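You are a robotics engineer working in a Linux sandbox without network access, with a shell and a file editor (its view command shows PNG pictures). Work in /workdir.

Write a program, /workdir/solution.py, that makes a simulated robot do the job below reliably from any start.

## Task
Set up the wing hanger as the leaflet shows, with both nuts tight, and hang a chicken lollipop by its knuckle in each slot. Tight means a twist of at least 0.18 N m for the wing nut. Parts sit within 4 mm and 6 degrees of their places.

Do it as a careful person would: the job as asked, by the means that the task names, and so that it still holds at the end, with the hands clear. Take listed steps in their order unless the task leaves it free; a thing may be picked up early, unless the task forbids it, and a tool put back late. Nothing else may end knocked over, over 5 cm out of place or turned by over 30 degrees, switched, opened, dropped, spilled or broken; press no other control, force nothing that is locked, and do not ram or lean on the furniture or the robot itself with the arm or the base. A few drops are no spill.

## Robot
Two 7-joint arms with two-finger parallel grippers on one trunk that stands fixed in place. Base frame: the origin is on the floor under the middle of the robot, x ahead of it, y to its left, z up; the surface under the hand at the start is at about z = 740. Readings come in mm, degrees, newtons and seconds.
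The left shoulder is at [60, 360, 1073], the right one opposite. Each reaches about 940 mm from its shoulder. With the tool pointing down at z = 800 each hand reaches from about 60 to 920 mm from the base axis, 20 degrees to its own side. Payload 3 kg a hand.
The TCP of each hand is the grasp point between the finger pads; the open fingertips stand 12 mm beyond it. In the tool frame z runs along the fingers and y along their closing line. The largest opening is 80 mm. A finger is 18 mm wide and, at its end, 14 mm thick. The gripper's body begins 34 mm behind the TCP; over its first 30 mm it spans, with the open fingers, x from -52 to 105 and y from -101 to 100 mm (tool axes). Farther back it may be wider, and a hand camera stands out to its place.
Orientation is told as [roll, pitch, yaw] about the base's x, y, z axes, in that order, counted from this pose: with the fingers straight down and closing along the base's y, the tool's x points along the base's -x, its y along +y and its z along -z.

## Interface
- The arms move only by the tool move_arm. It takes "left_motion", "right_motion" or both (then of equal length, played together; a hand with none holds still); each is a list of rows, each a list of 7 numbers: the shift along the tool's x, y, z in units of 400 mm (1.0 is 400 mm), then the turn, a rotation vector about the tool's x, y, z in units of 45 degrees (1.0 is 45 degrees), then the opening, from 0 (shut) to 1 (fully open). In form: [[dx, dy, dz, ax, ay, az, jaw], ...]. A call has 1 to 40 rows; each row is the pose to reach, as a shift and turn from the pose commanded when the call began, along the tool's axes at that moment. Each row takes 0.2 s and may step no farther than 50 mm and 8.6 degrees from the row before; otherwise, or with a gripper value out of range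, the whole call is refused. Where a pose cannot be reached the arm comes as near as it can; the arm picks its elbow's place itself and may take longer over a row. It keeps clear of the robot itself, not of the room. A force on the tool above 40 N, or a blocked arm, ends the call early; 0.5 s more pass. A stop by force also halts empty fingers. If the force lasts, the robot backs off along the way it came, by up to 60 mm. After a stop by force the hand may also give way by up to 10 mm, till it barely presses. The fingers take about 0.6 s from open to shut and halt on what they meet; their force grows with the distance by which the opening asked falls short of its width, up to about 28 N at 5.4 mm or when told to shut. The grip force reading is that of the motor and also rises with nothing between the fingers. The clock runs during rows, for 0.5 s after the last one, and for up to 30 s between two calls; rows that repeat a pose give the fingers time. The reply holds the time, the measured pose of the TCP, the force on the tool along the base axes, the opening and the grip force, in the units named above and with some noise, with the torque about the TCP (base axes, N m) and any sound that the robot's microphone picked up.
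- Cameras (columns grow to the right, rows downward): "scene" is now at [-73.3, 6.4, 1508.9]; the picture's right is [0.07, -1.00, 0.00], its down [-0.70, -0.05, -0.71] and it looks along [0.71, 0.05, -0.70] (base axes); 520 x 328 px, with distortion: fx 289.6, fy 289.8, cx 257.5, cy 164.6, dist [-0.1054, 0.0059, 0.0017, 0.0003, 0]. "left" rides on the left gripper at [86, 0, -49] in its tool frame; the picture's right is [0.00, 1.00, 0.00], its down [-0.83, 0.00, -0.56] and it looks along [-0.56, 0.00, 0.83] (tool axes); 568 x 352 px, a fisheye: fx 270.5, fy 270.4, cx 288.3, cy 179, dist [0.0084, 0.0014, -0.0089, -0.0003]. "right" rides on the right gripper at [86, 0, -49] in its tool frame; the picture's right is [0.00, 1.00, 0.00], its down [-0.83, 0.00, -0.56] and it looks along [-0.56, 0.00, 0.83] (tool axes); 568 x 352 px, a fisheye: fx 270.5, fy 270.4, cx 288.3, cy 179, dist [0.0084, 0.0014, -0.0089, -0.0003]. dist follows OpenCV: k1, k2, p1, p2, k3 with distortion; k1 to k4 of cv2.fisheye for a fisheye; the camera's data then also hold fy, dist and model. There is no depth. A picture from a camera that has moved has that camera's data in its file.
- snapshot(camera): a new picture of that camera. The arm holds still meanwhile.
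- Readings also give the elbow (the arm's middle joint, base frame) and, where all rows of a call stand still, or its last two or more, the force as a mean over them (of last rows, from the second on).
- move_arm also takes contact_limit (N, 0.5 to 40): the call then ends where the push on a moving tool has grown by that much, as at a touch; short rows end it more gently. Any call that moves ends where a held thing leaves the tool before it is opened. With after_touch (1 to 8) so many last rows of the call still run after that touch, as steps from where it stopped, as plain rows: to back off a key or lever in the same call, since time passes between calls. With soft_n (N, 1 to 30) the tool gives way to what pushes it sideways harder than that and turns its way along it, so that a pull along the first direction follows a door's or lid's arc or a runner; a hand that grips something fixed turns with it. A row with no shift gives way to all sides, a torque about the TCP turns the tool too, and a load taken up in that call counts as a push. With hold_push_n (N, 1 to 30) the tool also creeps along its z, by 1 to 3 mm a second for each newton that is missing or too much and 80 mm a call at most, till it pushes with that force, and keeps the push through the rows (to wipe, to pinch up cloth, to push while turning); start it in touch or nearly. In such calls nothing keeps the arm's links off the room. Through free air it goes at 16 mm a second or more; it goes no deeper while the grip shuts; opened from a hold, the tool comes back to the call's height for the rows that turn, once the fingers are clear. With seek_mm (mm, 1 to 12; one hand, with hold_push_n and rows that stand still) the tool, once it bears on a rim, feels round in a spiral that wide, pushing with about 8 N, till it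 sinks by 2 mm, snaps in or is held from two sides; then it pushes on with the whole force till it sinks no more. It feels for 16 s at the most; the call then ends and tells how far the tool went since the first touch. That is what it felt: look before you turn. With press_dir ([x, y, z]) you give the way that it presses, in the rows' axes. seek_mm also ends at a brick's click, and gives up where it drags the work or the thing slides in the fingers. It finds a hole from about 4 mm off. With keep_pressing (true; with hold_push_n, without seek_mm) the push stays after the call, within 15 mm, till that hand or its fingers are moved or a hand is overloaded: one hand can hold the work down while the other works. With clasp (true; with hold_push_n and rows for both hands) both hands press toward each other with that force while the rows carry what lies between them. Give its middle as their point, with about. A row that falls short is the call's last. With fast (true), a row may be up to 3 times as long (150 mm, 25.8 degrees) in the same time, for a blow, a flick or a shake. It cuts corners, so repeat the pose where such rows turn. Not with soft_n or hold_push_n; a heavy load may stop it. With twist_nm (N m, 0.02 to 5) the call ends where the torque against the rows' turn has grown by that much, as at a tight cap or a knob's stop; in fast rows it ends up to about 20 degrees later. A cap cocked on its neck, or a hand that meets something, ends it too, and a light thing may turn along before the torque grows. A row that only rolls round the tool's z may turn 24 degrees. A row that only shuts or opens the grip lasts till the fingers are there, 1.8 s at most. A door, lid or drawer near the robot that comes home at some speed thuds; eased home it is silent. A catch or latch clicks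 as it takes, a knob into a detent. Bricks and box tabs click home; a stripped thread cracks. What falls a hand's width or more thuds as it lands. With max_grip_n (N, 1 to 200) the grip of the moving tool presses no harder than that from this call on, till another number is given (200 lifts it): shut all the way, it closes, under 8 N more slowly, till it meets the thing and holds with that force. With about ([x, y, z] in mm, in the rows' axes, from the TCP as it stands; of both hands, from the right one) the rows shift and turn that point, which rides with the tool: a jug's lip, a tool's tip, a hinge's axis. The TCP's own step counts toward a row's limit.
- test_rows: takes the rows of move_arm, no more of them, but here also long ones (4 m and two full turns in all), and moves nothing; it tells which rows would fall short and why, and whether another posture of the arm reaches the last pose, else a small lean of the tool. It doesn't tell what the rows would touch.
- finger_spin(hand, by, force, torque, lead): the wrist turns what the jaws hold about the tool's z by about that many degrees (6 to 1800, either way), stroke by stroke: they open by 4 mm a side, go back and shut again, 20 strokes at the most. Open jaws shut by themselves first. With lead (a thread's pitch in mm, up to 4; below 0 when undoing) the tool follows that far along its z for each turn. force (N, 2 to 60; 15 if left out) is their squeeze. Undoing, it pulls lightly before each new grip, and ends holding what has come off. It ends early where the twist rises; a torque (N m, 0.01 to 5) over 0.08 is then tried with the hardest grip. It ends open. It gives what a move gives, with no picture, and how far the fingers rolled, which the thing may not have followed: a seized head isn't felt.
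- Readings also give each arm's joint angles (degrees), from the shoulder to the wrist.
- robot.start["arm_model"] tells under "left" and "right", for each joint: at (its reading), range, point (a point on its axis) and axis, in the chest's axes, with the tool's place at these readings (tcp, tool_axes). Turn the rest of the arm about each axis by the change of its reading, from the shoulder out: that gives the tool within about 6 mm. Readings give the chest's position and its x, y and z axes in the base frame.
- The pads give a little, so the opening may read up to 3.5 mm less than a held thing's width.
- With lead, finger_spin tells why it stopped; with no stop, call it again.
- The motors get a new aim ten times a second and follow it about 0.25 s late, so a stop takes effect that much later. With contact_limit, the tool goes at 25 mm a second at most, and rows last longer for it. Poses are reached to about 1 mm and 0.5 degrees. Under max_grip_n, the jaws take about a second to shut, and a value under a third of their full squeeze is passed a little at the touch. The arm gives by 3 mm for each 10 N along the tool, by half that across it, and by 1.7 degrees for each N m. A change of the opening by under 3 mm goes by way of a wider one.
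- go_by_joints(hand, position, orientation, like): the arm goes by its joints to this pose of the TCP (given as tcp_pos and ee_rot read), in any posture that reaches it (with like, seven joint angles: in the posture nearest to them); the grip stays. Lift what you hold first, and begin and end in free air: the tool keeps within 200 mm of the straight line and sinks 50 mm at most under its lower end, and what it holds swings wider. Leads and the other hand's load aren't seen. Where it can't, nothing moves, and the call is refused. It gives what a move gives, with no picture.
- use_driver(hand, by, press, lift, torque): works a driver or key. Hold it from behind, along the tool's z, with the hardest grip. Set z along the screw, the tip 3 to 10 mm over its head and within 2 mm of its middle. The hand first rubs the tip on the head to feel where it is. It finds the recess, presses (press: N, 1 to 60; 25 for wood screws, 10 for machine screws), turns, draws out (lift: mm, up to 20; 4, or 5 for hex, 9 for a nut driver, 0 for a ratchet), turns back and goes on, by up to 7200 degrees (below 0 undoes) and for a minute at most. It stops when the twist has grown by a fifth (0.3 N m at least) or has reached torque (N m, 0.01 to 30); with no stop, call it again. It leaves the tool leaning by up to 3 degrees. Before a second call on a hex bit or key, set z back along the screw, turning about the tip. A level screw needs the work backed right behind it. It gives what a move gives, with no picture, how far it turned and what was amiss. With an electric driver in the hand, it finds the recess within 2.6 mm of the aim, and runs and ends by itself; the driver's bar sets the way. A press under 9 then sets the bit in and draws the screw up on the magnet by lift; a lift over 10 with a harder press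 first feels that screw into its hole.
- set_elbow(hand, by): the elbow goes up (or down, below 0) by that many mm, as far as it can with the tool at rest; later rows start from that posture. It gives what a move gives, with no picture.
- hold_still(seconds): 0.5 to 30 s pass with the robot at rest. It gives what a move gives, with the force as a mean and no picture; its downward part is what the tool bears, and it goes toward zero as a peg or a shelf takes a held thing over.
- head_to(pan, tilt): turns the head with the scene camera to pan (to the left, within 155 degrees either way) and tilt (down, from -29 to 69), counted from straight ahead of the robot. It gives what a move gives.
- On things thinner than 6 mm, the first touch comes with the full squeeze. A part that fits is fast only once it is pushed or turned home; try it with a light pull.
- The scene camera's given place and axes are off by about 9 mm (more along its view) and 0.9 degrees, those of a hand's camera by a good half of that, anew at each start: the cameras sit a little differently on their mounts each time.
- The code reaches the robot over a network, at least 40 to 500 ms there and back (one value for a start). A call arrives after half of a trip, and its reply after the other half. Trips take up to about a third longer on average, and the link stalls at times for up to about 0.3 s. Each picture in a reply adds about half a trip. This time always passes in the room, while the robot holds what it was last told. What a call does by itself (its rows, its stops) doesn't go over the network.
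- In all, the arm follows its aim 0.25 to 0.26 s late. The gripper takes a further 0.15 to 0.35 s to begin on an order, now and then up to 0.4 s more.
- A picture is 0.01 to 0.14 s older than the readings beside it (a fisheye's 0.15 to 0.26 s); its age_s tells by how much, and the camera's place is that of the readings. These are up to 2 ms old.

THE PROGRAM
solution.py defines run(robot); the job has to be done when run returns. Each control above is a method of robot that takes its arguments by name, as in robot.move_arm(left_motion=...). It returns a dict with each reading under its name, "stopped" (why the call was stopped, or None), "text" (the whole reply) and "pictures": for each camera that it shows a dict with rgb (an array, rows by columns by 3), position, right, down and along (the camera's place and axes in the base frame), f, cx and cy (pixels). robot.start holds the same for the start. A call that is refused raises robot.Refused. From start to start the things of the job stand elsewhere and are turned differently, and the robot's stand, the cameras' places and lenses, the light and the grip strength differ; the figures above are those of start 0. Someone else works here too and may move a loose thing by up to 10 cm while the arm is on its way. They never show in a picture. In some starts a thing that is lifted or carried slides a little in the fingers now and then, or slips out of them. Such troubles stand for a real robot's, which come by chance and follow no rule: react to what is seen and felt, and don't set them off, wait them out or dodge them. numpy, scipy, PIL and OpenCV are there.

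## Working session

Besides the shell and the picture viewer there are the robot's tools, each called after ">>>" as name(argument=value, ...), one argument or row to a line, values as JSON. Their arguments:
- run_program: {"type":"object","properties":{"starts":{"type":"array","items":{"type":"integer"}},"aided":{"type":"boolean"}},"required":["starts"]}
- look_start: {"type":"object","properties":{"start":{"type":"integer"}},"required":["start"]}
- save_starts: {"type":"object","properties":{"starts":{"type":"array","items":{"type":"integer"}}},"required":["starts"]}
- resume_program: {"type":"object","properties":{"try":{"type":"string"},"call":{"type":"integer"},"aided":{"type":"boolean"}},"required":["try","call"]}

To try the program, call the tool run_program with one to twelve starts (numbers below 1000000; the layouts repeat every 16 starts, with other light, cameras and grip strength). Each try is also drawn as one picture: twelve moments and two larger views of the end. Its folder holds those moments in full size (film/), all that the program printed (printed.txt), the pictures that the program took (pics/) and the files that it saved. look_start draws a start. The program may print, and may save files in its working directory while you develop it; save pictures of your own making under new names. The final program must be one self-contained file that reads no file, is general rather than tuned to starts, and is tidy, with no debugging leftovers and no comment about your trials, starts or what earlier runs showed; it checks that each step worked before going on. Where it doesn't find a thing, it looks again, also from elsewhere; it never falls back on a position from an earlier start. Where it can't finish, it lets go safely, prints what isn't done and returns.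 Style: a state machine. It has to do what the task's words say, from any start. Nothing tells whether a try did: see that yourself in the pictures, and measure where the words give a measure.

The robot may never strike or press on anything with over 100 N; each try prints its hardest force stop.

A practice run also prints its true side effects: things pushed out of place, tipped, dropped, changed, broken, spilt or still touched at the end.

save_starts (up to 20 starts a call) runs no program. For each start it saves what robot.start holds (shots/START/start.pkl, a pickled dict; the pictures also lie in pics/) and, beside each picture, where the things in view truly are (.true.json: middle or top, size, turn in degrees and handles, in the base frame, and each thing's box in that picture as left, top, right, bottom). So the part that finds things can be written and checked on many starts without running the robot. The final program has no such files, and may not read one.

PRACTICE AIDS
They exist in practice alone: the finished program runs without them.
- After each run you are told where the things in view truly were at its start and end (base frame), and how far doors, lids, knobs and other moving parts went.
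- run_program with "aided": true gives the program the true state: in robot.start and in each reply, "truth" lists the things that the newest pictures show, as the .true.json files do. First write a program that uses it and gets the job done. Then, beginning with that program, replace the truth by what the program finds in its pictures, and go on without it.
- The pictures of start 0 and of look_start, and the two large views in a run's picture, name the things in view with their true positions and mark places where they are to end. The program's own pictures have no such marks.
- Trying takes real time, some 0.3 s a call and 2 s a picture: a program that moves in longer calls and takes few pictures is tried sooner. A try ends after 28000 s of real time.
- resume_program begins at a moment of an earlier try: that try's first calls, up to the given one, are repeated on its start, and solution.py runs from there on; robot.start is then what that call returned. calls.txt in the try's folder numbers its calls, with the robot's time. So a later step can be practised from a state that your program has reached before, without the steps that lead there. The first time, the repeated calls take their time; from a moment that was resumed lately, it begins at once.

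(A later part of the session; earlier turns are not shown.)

View /workdir/runs/019_start45/film.png

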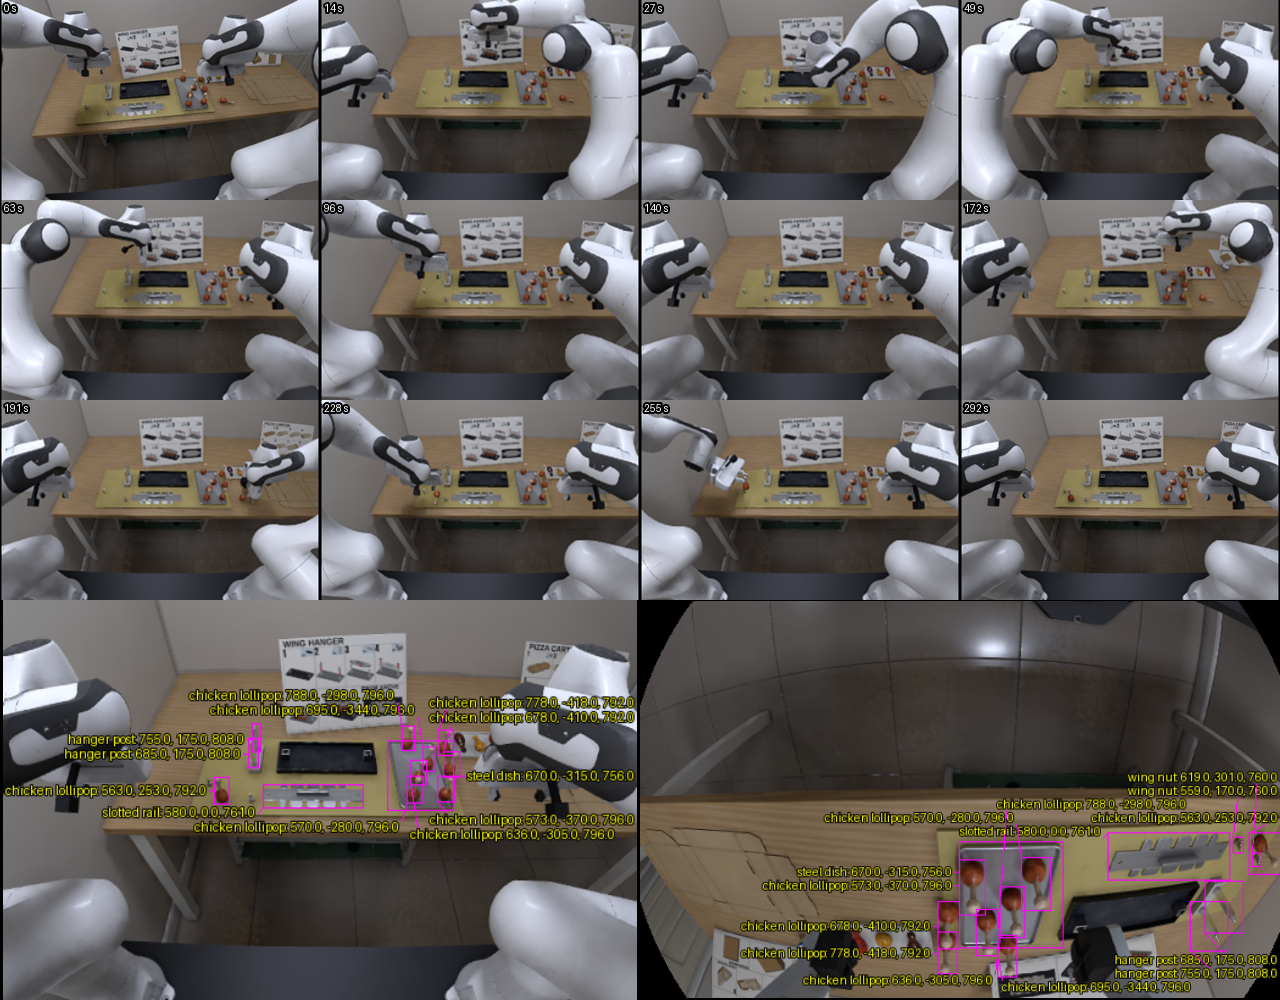

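```bash
cd /workdir && for s in 33 35 38 40; do echo "== $s"; sed -n '/post \[/p;/MODE/,$p' runs/019_start$s/log.txt | sed 's/; cmd now.*//; s/stopped in row//' | grep -v "RECOVER\|Not done\|TOUCH" | cut -c1-170 | head -48; done; ls runs/019_start45 runs/019_start45/film | head -40
```

```text
== 33
   post [(-44, 215, 0.32), (25, 215, 0.32)]
MODE drop []
156s [64] EXAMINE the right post 
   score 0.35 err [-0.6 -0.1 0.8] dyaw 0.1
165s [68] PICK  right  [534.4 224.9 838.3 0.1 0.0 0.0] > [580.4 -115.7 842.3 0.1 0.0 0.0] cost 4
FORCED DROP post [557.5 54.7 959.2 -0.2 -0.2 -0.3]
FORCED DROP post [557.5 54.7 959.2 -0.2 -0.2 -0.3]
   [80] 190s r [557.7, 55.0, 959.2] [-0.3, -0.2, -0.2] F [-1.3, -0.1, 0.4] T [0.0, -0.01, 0.02] gap 23.7 >> ['heard: thud']
the right post: dropped
204s [89] EXAMINE the right post 
   score 0.28 err [3.3 0.4 -3.2] dyaw -4.1
220s [93] PICK  left  [561.3 55.4 838.3 -4.1 0.0 0.0] > [580.4 -115.7 842.3 0.1 0.0 0.0] cost 2
239s [102] INSTALL  
   hanger 1 moved [-0.1 -0.1] 0.1  pan err [0.1 -0.7]
   in hand:  true [3.3 -0.0 -2.8] tilt 0
   [109] 255s l [584.1, -114.7, 839.0] [0.0, 0.1, 0.3] F [0.2, 0.1, 0.9] T [0.03, 0.01, 0.03] gap 13.6 >> ['the left tool went since the first touch: [3.5, 1.3, -28.0]', 
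259s [112] CHECK  
   hanger 2 moved [-0.6 0.0] 0.1  pan err [-0.3 -0.7]
   at post like 0.42 miss [0.3 -0.1 0.8] true [0.1 0.7 -0.8] tilt 0
262s [116] EXAMINE the left post 
   score 0.33 err [0.7 -0.5 0.8] dyaw 0.4
267s [120] PICK  left  [605.7 224.5 838.3 0.4 0.0 0.0] > [579.4 134.3 842.3 0.1 0.0 0.0] cost 1
291s [129] INSTALL  
   hanger 1 moved [0.9 -0.0] 0.1  pan err [0.5 -0.7]
   in hand:  true [1.9 -0.0 0.5] tilt 0
   [137] 305s l [581.5, 134.5, 842.3] [0.2, 0.1, -0.3] F [-0.1, -0.9, 0.1] T [-0.03, 0.02, 0.01] gap 13.5 >> ['the left tool went since the first touch: [1.7, 0.6, -27.9]
308s [140] CHECK  
   hanger 2 moved [0.5 0.1] 0.2  pan err [0.2 -0.6]
   at post like 0.44 miss [0.1 -0.2 0.6] true [0.3 0.6 -0.8] tilt 0
312s [144] EXAMINE the rail 
   hanger 2 moved [-0.3 -0.2] 0.2  pan err [-0.1 -0.7]
   score 0.71 err [-0.1 -0.7 1.2] dyaw 0.5
320s [152] PICK  left  [394.0 14.2 770.7 -96.5 0.1 -0.3] > [579.9 9.3 873.8 -89.8 0.0 0.0] cost 6
FORCED DROP rail [488.2 12.0 960.4 -93.0 0.0 -0.4]
the rail: dropped
361s [174] EXAMINE the rail 
   hanger 2 moved [-0.1 0.1] 0.2  pan err [-0.2 -0.6]
the rail: the rail is not where it was seen
394s [189] SEARCH the rail 
the rail: no rail is to be found within reach
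590s [239] SEARCH the rail 
597s [244] EXAMINE the rail 
   hanger 2 moved [0.2 -0.1] 0.2  pan err [0.0 -0.8]
the rail: the rail is not where it was seen
626s [259] SEARCH the rail 
the rail: no rail is to be found within reach
795s [305] FINISH  
END 797s calls 306 pics 107 setbacks 6
== 35
   post [(24, 215, 0.28)]
MODE drop []
167s [64] EXAMINE the right post 
   score 0.25 err [-0.2 -0.4 0.8] dyaw -0.3
179s [69] PICK  left  [754.8 224.6 838.3 -180.3 -12.0 0.0] > [730.2 -115.4 842.3 0.0 -12.0 -0.0] cost 11
FORCED DROP post [742.3 52.9 958.7 -90.4 -11.9 0.1]
FORCED DROP post [742.3 52.9 958.7 -90.4 -11.9 0.1]
   [84] 214s l [742.5, 53.3, 959.4] [0.1, -11.9, -90.0] F [-0.4, -0.4, -0.4] T [0.05, -0.02, 0.0] gap 23.4 >> ['heard: thud']
the right post: dropped
226s [92] EXAMINE the right post 
the right post: the post is not where it was seen
268s [103] EXAMINE the right post 
   score 0.22 err [1.4 -1.1 -3.2] dyaw 2.8
291s [107] PICK  left  [744.4 50.9 838.3 2.8 -12.0 0.0] > [730.2 -115.4 842.3 0.0 -12.0 -0.0] cost 6
319s [118] INSTALL  
   hanger 1 moved [-0.5 -0.0] 0.1  pan err [-0.4 -0.4]
   in hand: SLID [0.6 0.0 -3.8] ry 1.1 true [0.4 -0.3 -4.9] tilt 0
333s [126] CHECK  
   hanger 2 moved [-0.0 -0.0] -0.0  pan err [0.1 -0.4]
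   at post like 0.32 miss [0.4 -0.4 0.4] true [-0.0 0.4 -0.8] tilt 0
336s [130] SEARCH the left post 
362s [138] EXAMINE the left post 
the left post: the post is not where it was seen
406s [149] EXAMINE the left post 
the left post: the post is not where it was seen
448s [160] SEARCH the left post 
641s [197] EXAMINE the left post 
the left post: the post is not where it was seen
690s [210] SEARCH the left post 
the left post: no post is to be found within reach
930s [255] SEARCH the left post 
937s [260] EXAMINE the left post 
the left post: the post is not where it was seen
968s [271] SEARCH the left post 
1071s [292] EXAMINE the left post 
the left post: the post is not where it was seen
1117s [304] FINISH  
END 1136s calls 305 pics 116 setbacks 8
== 38
   post [(24, 214, 0.33), (-45, 214, 0.29)]
MODE drop []
160s [64] EXAMINE the right post 
   score 0.38 err [-0.5 -0.0 0.9] dyaw -0.6
168s [68] PICK  right  [634.5 175.0 838.4 -0.6 0.0 0.0] > [680.7 -165.1 842.4 0.0 0.0 0.0] cost 5
FORCED DROP post [633.9 145.1 967.3 -0.7 0.0 0.2]
FORCED DROP post [633.9 145.1 967.3 -0.7 0.0 0.2]
   [81] 193s r [633.9, 145.1, 967.0] [0.2, -0.1, -0.7] F [0.3, -0.4, 0.3] T [0.0, -0.01, 0.02] gap 23.8 >> ['heard: thud']
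the right post: dropped
207s [90] EXAMINE the right post 
   score 0.40 err [0.5 -0.1 0.9] dyaw -0.7
229s [95] PICK  right  [635.5 144.9 838.4 -0.7 0.0 0.0] > [680.7 -165.1 842.4 0.0 0.0 0.0] cost 4
249s [105] INSTALL  
   hanger 1 moved [-0.7 0.3] -0.1  pan err [-0.0 0.2]
   in hand:  true [0.7 0.2 -0.1] tilt 0
262s [112] CHECK  
   hanger 2 moved [-0.8 0.0] -0.0  pan err [-0.1 -0.1]
   at post like 0.41 miss [0.6 0.3 -0.0] true [0.1 0.1 -0.9] tilt 0
265s [116] SEARCH the left post 
386s [140] EXAMINE the left post 
the left post: the post is not where it was seen
430s [151] EXAMINE the left post 
the left post: the post is not where it was seen
474s [162] SEARCH the left post 
the left post: no post is to be found within reach
748s [211] SEARCH the left post 
890s [241] EXAMINE the left post 
the left post: the post is not where it was seen
919s [252] SEARCH the left post 
the left post: no post is to be found within reach
1162s [301] FINISH  
END 1164s calls 302 pics 116 setbacks 6
== 40
   post [(-45, 214, 0.37), (24, 214, 0.3)]
MODE drop []
177s [64] EXAMINE the right post 
   score 0.37 err [0.1 -0.4 1.2] dyaw 0.2
190s [69] PICK  left  [635.1 274.6 838.7 0.2 0.0 0.0] > [681.0 -65.1 842.7 0.1 0.0 0.0] cost 3
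FORCED DROP post [656.9 104.3 959.1 0.1 -0.1 0.4]
FORCED DROP post [656.9 104.3 959.1 0.1 -0.1 0.4]
   [81] 218s l [656.6, 103.7, 959.0] [0.2, -0.1, 0.1] F [0.4, 0.1, -0.2] T [0.01, 0.0, 0.01] gap 23.7 >> ['heard: thud']
the right post: dropped
229s [89] EXAMINE the right post 
   score 0.35 err [0.1 -0.2 1.2] dyaw 0.3
250s [93] PICK  left  [705.1 274.8 838.7 0.3 0.0 0.0] > [681.0 -65.1 842.7 0.1 0.0 0.0] cost 3
280s [104] INSTALL  
   hanger 1 moved [-0.2 0.1] 0.1  pan err [0.5 -0.1]
   in hand:  true [-0.0 0.3 -0.1] tilt 0
297s [112] CHECK  
   hanger 2 moved [-0.7 -0.0] 0.1  pan err [0.0 -0.2]
   at post like 0.42 miss [0.4 -0.0 0.3] true [-0.3 0.2 -1.2] tilt 0
301s [116] SEARCH the left post 
the left post: no post is to be found within reach
575s [160] SEARCH the left post 
583s [165] EXAMINE the left post 
the left post: the post is not where it was seen
617s [176] SEARCH the left post 
the left post: no post is to be found within reach
876s [220] FINISH  
END 879s calls 221 pics 86 setbacks 4
runs/019_start45:
calls.txt
film
film.png
log.txt
pics
printed.txt
shots00.pkl
solution.py

runs/019_start45/film:
00_0s.png
01_14s.png
02_27s.png
03_49s.png
04_63s.png
05_96s.png
06_140s.png
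07_172s.png
08_191s.png
09_228s.png
10_255s.png
11_292s.png
```

```bash
cd /workdir; ls; wc -l src/*.py; cat build.py; cat solution.py; ls runs dev
```

```text
__pycache__
ba0.py
base.py
build.py
cam.py
dev
mont.py
pics
runs
shots
solution.py
src
start0
tab.py
tab2.py
v
  104 src/p1.py
  268 src/p2.py
  285 src/p3.py
  137 src/p4.py
  282 src/p5.py
  432 src/p6.py
 1508 total
"""Joins src/p1..p6 into one file."""
import re,sys
parts=[re.sub(r'^from p\d import \*\n+','',open(f'/workdir/src/p{k}.py').read(),flags=re.M).strip('\n') for k in range(1,7)]
open(sys.argv[1] if len(sys.argv)>1 else '/workdir/dev/sol.py','w').write('\n\n\n'.join(parts)+'\n')
import sys, traceback; sys.path.insert(0,'/workdir/dev')
import main as m, part
def run(robot):
    out=sys.stdout; sys.stdout=open('log.txt','w',buffering=1)
    try: j=m.run(robot,part.Part); print('undone',[p.name for p in j.room.places if not p.filled][:2],'setbacks',j.setbacks,file=out)
    except Exception: traceback.print_exc(file=sys.stdout); print('CRASH',file=out)
    sys.stdout=out
dev:
__pycache__
aid.py
aided1.py
collect.py
crop.py
d2.py
d3.py
dbg.py
inst.pkl
main.py
mock0.py
mock1.py
motion.py
part.py
probe.py
rec.py
shapes.py
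simcal.py
sol.py
t1.py
t10.py
t11.py
t12.py
t13.py
t14.py
t15.py
t16.py
t17.py
t18.py
t19.py
t2.py
t20.py
t21.py
t22.py
t3.py
t4.py
t5.py
t6.py
t7.py
t8.py
t9.py
u1.py
u2.py
u3.py
u4.py
u5.py
u6.py
u7.py
u8.py
u9.py
vision.py

runs:
002_start1
003_start0
004_start0
005_start0
006_start0
007_start0
008_start0
009_start0
009_start13
009_start4
010_start0
010_start13
010_start4
011_start1
011_start3
011_start6
011_start7
012_start1
012_start3
012_start6
013_start0
013_start11
013_start14
013_start4
013_start7
013_start8
013_start9
014_start11
014_start4
015_start16
015_start18
015_start19
015_start21
015_start25
015_start26
015_start30
015_start31
016_start16
016_start18
016_start19
016_start21
016_start25
016_start26
016_start30
016_start31
017_start16
017_start18
017_start8
018_start16
018_start18
018_start31
018_start8
019_start33
019_start34
019_start35
019_start36
019_start37
019_start38
019_start40
019_start42
019_start44
019_start45
019_start46
019_start47
```

```bash
cd /workdir; cat src/p1*.py src/p2*.py
```

```text
"""Sets up the wing hanger and hangs a chicken lollipop in each of its slots.

The work is a state machine (class Job). Things are found by fitting the edges of simple models to the pictures
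of the hand cameras, which are first calibrated on the drip pan. Lengths are in mm and angles in degrees.
The pose of a thing is a 4 x 4 matrix. The pose of a hand is [x, y, z, yaw, pitch, roll]; its yaw is not wrapped,
so that it also tells how far the wrist is wound.
"""
from dataclasses import dataclass
from enum import Enum, auto
from itertools import product

import cv2
import numpy as np
from scipy.interpolate import CubicSpline
from scipy.spatial.distance import cdist
from scipy.spatial.transform import Rotation

cv2.setNumThreads(1)


# ---------------------------------------------------------------------------------------------------- geometry

Z = np.array([0.0, 0.0, 1.0])
DOWN = np.diag([-1.0, 1.0, -1.0, 1.0])
norm, inverse = np.linalg.norm, np.linalg.inv


def unit(vector):
    return vector / (norm(vector, axis=-1, keepdims=True) + 1e-9)


def wrap(angle, period=360.0):
    return (angle + period / 2) % period - period / 2


def heading(yaw):
    return np.array([np.cos(np.radians(yaw)), np.sin(np.radians(yaw)), 0.0])


def bearing(vector):
    return np.degrees(np.arctan2(vector[1], vector[0]))


def apart(a, b):
    """The level distance between two points."""
    return norm(a[:2] - b[:2])


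def grid(span, step):
    """Level shifts on a square grid of the given half width."""
    line = np.arange(-(span // step), span // step + 1) * step
    return np.stack(np.meshgrid(line, line, [0.0], indexing="ij"), -1).reshape(-1, 3)


def rigid(point=(0, 0, 0), yaw=0.0, pitch=0.0, roll=0.0):
    frame = np.eye(4)
    frame[:3, :3] = Rotation.from_euler("ZYX", [yaw, pitch, roll], degrees=True).as_matrix()
    frame[:3, 3] = point
    return frame


def nudge(change):
    """The rigid motion of a shift and a rotation vector."""
    frame = np.eye(4)
    frame[:3, :3] = cv2.Rodrigues(np.radians(change[3:6]))[0]
    frame[:3, 3] = change[:3]
    return frame


def mapped(frame, points):
    return np.asarray(points) @ frame[:3, :3].T + frame[:3, 3]


def yaw_of(frame):
    return bearing(frame[:3, 0])


def tilt_of(frame):
    return np.degrees(np.arccos(np.clip(frame[2, 2], -1, 1)))


def at(point, yaw=0.0, pitch=0.0, roll=0.0):
    return np.array([*point, yaw, pitch, roll], float)


def moved(pose, shift):
    return pose + at(shift)


def up(pose, rise):
    return moved(pose, rise * Z)


def level(pose, z):
    return up(pose, z - pose[2])


def tool_frame(pose):
    return rigid(pose[:3], *pose[3:]) @ DOWN


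def tool_pose(frame, near_yaw):
    yaw, pitch, roll = Rotation.from_matrix((frame @ DOWN)[:3, :3]).as_euler("ZYX", degrees=True)
    return at(frame[:3, 3], near_yaw + wrap(yaw - near_yaw), pitch, roll)
from p1 import *


# ---------------------------------------------------------------------------------------------------- pictures

GAMMA = 2.2
FAINT_EDGE = 0.15


def sample(image, pixels):
    flat = np.ascontiguousarray(pixels, np.float32).reshape(-1, 2)
    padded = np.concatenate([flat, np.zeros((-len(flat) % 1024, 2), np.float32)]).reshape(-1, 1024, 2)
    found = cv2.remap(image, padded, None, cv2.INTER_LINEAR, borderMode=cv2.BORDER_REPLICATE)
    return found.reshape(-1, *image.shape[2:])[:len(flat)].reshape(*pixels.shape[:-1], *image.shape[2:])


def tone_of(rgb):
    """Brightness, redness and yellowness, scaled so that their noise is alike."""
    rgb = rgb.astype(np.float32)
    light = np.sqrt(cv2.GaussianBlur(rgb, (0, 0), 0.6).mean(2) + 4)
    log = np.log(cv2.GaussianBlur(rgb, (0, 0), 0.8) + 20)
    return np.dstack([light / 4, 2.5 * (log[..., 0] - log[..., 1]), 2.0 * (log[..., 1] - log[..., 2])])


class View:
    """One picture with its camera and, for a hand camera, the hand whose fingers hide a part of it."""

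    def __init__(self, picture, mount=np.zeros(6), hand_pose=None, gap=0.0):
        self.rgb = np.asarray(picture["rgb"], np.uint8)
        self.size = np.array(self.rgb.shape[1::-1])
        self.focal = np.array([picture["f"], picture["fy"]])
        self.middle = np.array([picture["cx"], picture["cy"]])
        self.dist = np.array(picture["dist"], float)
        self.fisheye = picture["model"] == "fisheye"
        self.tool = None if hand_pose is None else tool_frame(hand_pose)
        self.gap = gap
        left, _, right = np.linalg.svd(np.array([picture["right"], picture["down"], picture["along"]], float).T)
        self.told = rigid(picture["position"])
        self.told[:3, :3] = left @ right
        self.remount(mount)
        self.tone = tone_of(self.rgb)
        self.linear = (self.rgb.astype(np.float32) / 255) ** GAMMA
        self.flows = {}

    def remount(self, mount):
        """Corrects the camera's told place by how it really sits on its mount."""
        frame = self.told @ nudge(mount)
        self.eye, self.axes = frame[:3, 3], frame[:3, :3]

    def project(self, points):
        q, k = (points - self.eye) @ self.axes, self.dist
        if self.fisheye:
            r = np.hypot(q[..., 0], q[..., 1]) + 1e-9
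            angle = np.minimum(np.arctan2(r, q[..., 2]), 1.4)
            s = angle * angle
            image = q[..., :2] * (angle * (1 + s * (k[0] + s * (k[1] + s * (k[2] + s * k[3])))) / r)[..., None]
        else:
            x, y = np.moveaxis(q[..., :2] / np.maximum(q[..., 2:], 1.0), -1, 0)
            s = np.minimum(x * x + y * y, 2.0)
            gain = 1 + s * (k[0] + s * (k[1] + s * k[4]))
            image = np.stack([x * gain + 2 * k[2] * x * y + k[3] * (s + 2 * x * x),
                              y * gain + k[2] * (s + 2 * y * y) + 2 * k[3] * x * y], -1)
        return image * self.focal + self.middle

    def shows(self, points):
        """Which of the points lie in the picture and not behind a finger."""
        pixels = self.project(points)
        shown = ((pixels > 3) & (pixels < self.size - 4)).all(-1)
        if self.fisheye:
            shown &= norm(pixels - self.middle, axis=-1) < self.focal[0] - 3
        if self.tool is not None:
            eye, local = mapped(inverse(self.tool), self.eye), mapped(inverse(self.tool), points)
            for x in (10.0, 0.0, -10.0):
                part = (x - eye[0]) / np.minimum(local[..., 0] - eye[0], -1e-6)
                y = np.abs(eye[1] + part * (local[..., 1] - eye[1])) - self.gap / 2
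                z = eye[2] + part * (local[..., 2] - eye[2])
                shown &= ~((part < 1) & (z < 13.5) & (y > -1) & (y < 15.5 + 1.1 * np.maximum(0, -z)))
        return shown

    def flow(self, blur):
        """The way that edges run at each pixel, as a doubled angle whose length is near 1 on a clear edge."""
        if blur not in self.flows:
            dx = cv2.Sobel(self.tone, cv2.CV_32F, 1, 0, scale=0.25)
            dy = cv2.Sobel(self.tone, cv2.CV_32F, 0, 1, scale=0.25)
            xx, yy, xy = (dx * dx).sum(2), (dy * dy).sum(2), (dx * dy).sum(2)
            flow = np.dstack([xx - yy, 2 * xy]) / (xx + yy + FAINT_EDGE ** 2)[..., None]
            self.flows[blur] = cv2.GaussianBlur(flow, (0, 0), blur) if blur else flow
        return self.flows[blur]

    def trace(self, pixels, normals, signs, reach):
        """How far along each normal the nearest edge lies, and how clear it is."""
        def profile(image, offsets):
            line = pixels[:, None] + offsets[..., None] * normals[:, None]
            return sum(sample(image, line + side * (normals[:, None, ::-1] * [1, -1])) for side in (-1, 0, 1)) / 3

        steps = np.arange(-reach - 1.5, reach + 1.6, 0.5)
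        tone = profile(self.tone, steps)
        change = tone[:, 4:] - tone[:, :-4]
        strength = np.where(signs[:, None] == 0, norm(change, axis=2), signs[:, None] * change[..., 0])
        steps, inner = steps[3:-3], strength[:, 1:-1]
        peaks = np.maximum(inner, 0) * ((inner >= strength[:, :-2]) & (inner > strength[:, 2:]))
        best = (peaks * np.exp(-(steps / reach) ** 2)).argmax(1)
        clear = peaks[np.arange(len(best)), best] ** 2

        fine = np.arange(-2.5, 2.6, 0.5)
        light = profile(self.linear, steps[best, None] + fine)
        change = light[:, 2:] - light[:, :-2]
        rise = np.maximum(0, (change * change[:, 3:6].sum(1, keepdims=True)).sum(2))
        rise = np.maximum(0, rise - 0.4 * rise.max(1, keepdims=True)) + 1e-10
        return steps[best] + rise @ fine[1:-1] / rise.sum(1), clear / (clear + FAINT_EDGE ** 2)


# ---------------------------------------------------------------------------------------------------- edge models
# A shape is a list of parts. A part tells the points of its contour as seen from an eye, their tangents, and
# their signs: +1 where the picture gets brighter outward, -1 where it gets darker, 0 where that is not known.

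class Edges:
    """Points on straight edges, each given with the normals of the two faces that meet there."""

    def __init__(self, rows):
        self.points, self.tangents, self.one, self.other, self.signs, self.creases = map(np.array, zip(*rows))

    def seen(self, eye):
        rays = unit(eye - self.points)
        one, other = (rays * self.one).sum(1) > 0.03, (rays * self.other).sum(1) > 0.03
        keep = (one != other) | (one & other & self.creases)
        return self.points[keep], (self.tangents * np.where(one, 1, -1)[:, None])[keep], self.signs[keep]


class Cone:
    def __init__(self, r0, z0, r1, z1, count):
        part = np.tile((np.arange(count) + 0.5) / count, 2)
        self.r, self.z, self.slope = r0 + (r1 - r0) * part, z0 + (z1 - z0) * part, (r0 - r1) / (z1 - z0)
        self.side = np.repeat([1, -1], count)

    def seen(self, eye):
        cosine = (self.r - self.slope * (eye[2] - self.z)) / (norm(eye[:2]) + 1e-9)
        angle = np.arctan2(eye[1], eye[0]) + self.side * np.arccos(np.clip(cosine, -1, 1))
        outward = np.stack([np.cos(angle), np.sin(angle), 0 * angle], 1)
        points = outward * self.r[:, None] + self.z[:, None] * Z
        keep = np.abs(cosine) < 0.95
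        return points[keep], unit(np.cross(eye - points, outward + self.slope * Z))[keep], np.zeros(keep.sum())


class Bulb:
    """A convex body of revolution, given by radii at heights."""

    def __init__(self, heights, radii, count):
        self.z = np.linspace(heights[0], heights[-1], 60)
        self.r = CubicSpline(heights, radii)(self.z)
        self.angle = np.arange(count) * 2 * np.pi / count

    def seen(self, eye):
        ray = eye - self.z.mean() * Z
        across = unit(np.cross(ray, [0.3, 0.1, 1.0]))
        outward = np.outer(np.cos(self.angle), across) + np.outer(np.sin(self.angle), np.cross(unit(ray), across))
        normals = outward + unit(ray) * self.r.max() / norm(ray)
        i = (np.outer(norm(normals[:, :2], axis=1), self.r) + np.outer(normals[:, 2], self.z)).argmax(1)
        points = unit(normals * [1, 1, 0]) * self.r[i, None] + self.z[i, None] * Z
        return points, np.cross(unit(ray), outward), np.zeros(len(points))


class Placed:
    """A whole shape as a part of a larger one."""

    def __init__(self, shape, pose):
        self.shape, self.pose = shape, pose

    def seen(self, eye):
        eye = mapped(inverse(self.pose), eye)
        points, tangents, signs = map(np.concatenate, zip(*(part.seen(eye) for part in self.shape)))
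        return mapped(self.pose, points), tangents @ self.pose[:3, :3].T, signs


def edge(a, b, one, other, step, sign, crease):
    count = max(1, round(norm(b - a) / step))
    return [(a + (b - a) * (i + 0.5) / count, unit(b - a), one, other, sign, crease) for i in range(count)]


def face(corners, z, step, sign=0):
    """The edges of a top face whose corners run anticlockwise."""
    points = [np.array([x, y, z], float) for x, y in corners]
    return [row for a, b in zip(points, points[1:] + points[:1]) for row in edge(a, b, Z, Z, step, sign, True)]


def prism(corners, low, high, step, sign=0, crease=False):
    """The edges of an upright prism; with crease also those between two faces that are both in view."""
    points = [np.array([x, y, 0], float) for x, y in corners]
    sides = list(zip(points, points[1:] + points[:1]))
    walls = [unit(np.cross(b - a, Z)) for a, b in sides]
    rows = []
    for i, (a, b) in enumerate(sides):
        rows += edge(a + high * Z, b + high * Z, Z, walls[i], step, sign, crease)
        rows += edge(a + high * Z, a + low * Z, walls[i], walls[i - 1], step, sign, crease)
        rows += edge(a + low * Z, b + low * Z, walls[i], -Z, step, sign, crease)
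    return rows


def rectangle(dx, dy, y=0.0):
    return [(-dx / 2, y - dy / 2), (dx / 2, y - dy / 2), (dx / 2, y + dy / 2), (-dx / 2, y + dy / 2)]


def circle(radius, count, y=0.0):
    return [(radius * np.cos(a), y + radius * np.sin(a)) for a in np.arange(count) * 2 * np.pi / count]


# ---------------------------------------------------------------------------------------------------- fitting

def contour(shape, view, pose):
    """The points of the shape's contour that the view shows, with their pixels, normals and signs."""
    points, tangents, signs = Placed(shape, pose).seen(view.eye)
    keep = view.shows(points)
    points, pixels = points[keep], view.project(points[keep])
    along = unit(view.project(points + 0.2 * tangents[keep]) - pixels)
    return points, pixels, along[:, ::-1] * [-1, 1], signs[keep]


def likeness(shape, views, pose, shifts=np.zeros((1, 3)), blur=0):
    """How well the edges in the views follow the shape (1 at best), for the pose moved by each of the shifts."""
    total, count = np.zeros(len(shifts)), 10
    for view in views:
        points, _, normals, _ = contour(shape, view, pose)
        if len(points):
            wanted = np.stack([normals[:, 0] ** 2 - normals[:, 1] ** 2, 2 * normals[:, 0] * normals[:, 1]], 1)
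            found = sample(view.flow(blur), view.project(points + shifts[:, None]))
            total += found.reshape(len(shifts), -1) @ wanted.ravel()
            count += len(points)
    return total / count


def fit(shape, views, pose, spread, reaches=(5, 4, 3, 2, 2, 1.5), pivot=None):
    """Moves the pose till the shape's edges lie on those of the views; gives the pose and the change made.

    spread tells how far each of three shifts and three turns about the pivot is likely to be off. Six more
    numbers do the same for the mount of the camera, which is then fitted too.
    """
    pivot = rigid(pose[:3, 3]) if pivot is None else pivot
    change, free = np.zeros(len(spread)), np.flatnonzero(spread)
    prior = np.diag(1 / np.array(spread, float)[free] ** 2)

    def motion(change):
        if len(change) > 6:
            for view in views:
                view.remount(change[6:])
        return pivot @ nudge(change) @ inverse(pivot)

    def misses(change, marks):
        move = motion(change)
        return np.concatenate([((view.project(mapped(move, points)) - targets) * normals).sum(1)
                               for view, points, targets, normals in marks])

    for reach in reaches:
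        move, marks, clarity = motion(change), [], []
        for view in views:
            points, pixels, normals, signs = contour(shape, view, move @ pose)
            if len(points):
                offsets, clear = view.trace(pixels, normals, signs, reach)
                marks.append((view, mapped(inverse(move), points), pixels + offsets[:, None] * normals, normals))
                clarity += list(clear)
        if not marks:
            break
        miss, step = misses(change, marks), np.zeros(len(free))
        slopes = np.array([misses(change + 0.01 * np.eye(len(change))[i], marks) - miss for i in free]) / 0.01
        for scale in np.maximum(reach / np.array([1, 2, 3, 3, 4]), 0.5):
            weighted = slopes * clarity / (1 + ((miss + step @ slopes) / scale) ** 2) ** 2
            step = -np.linalg.solve(weighted @ slopes.T + prior, weighted @ miss + prior @ change[free])
        change[free] += step
    return motion(change) @ pose, change
```

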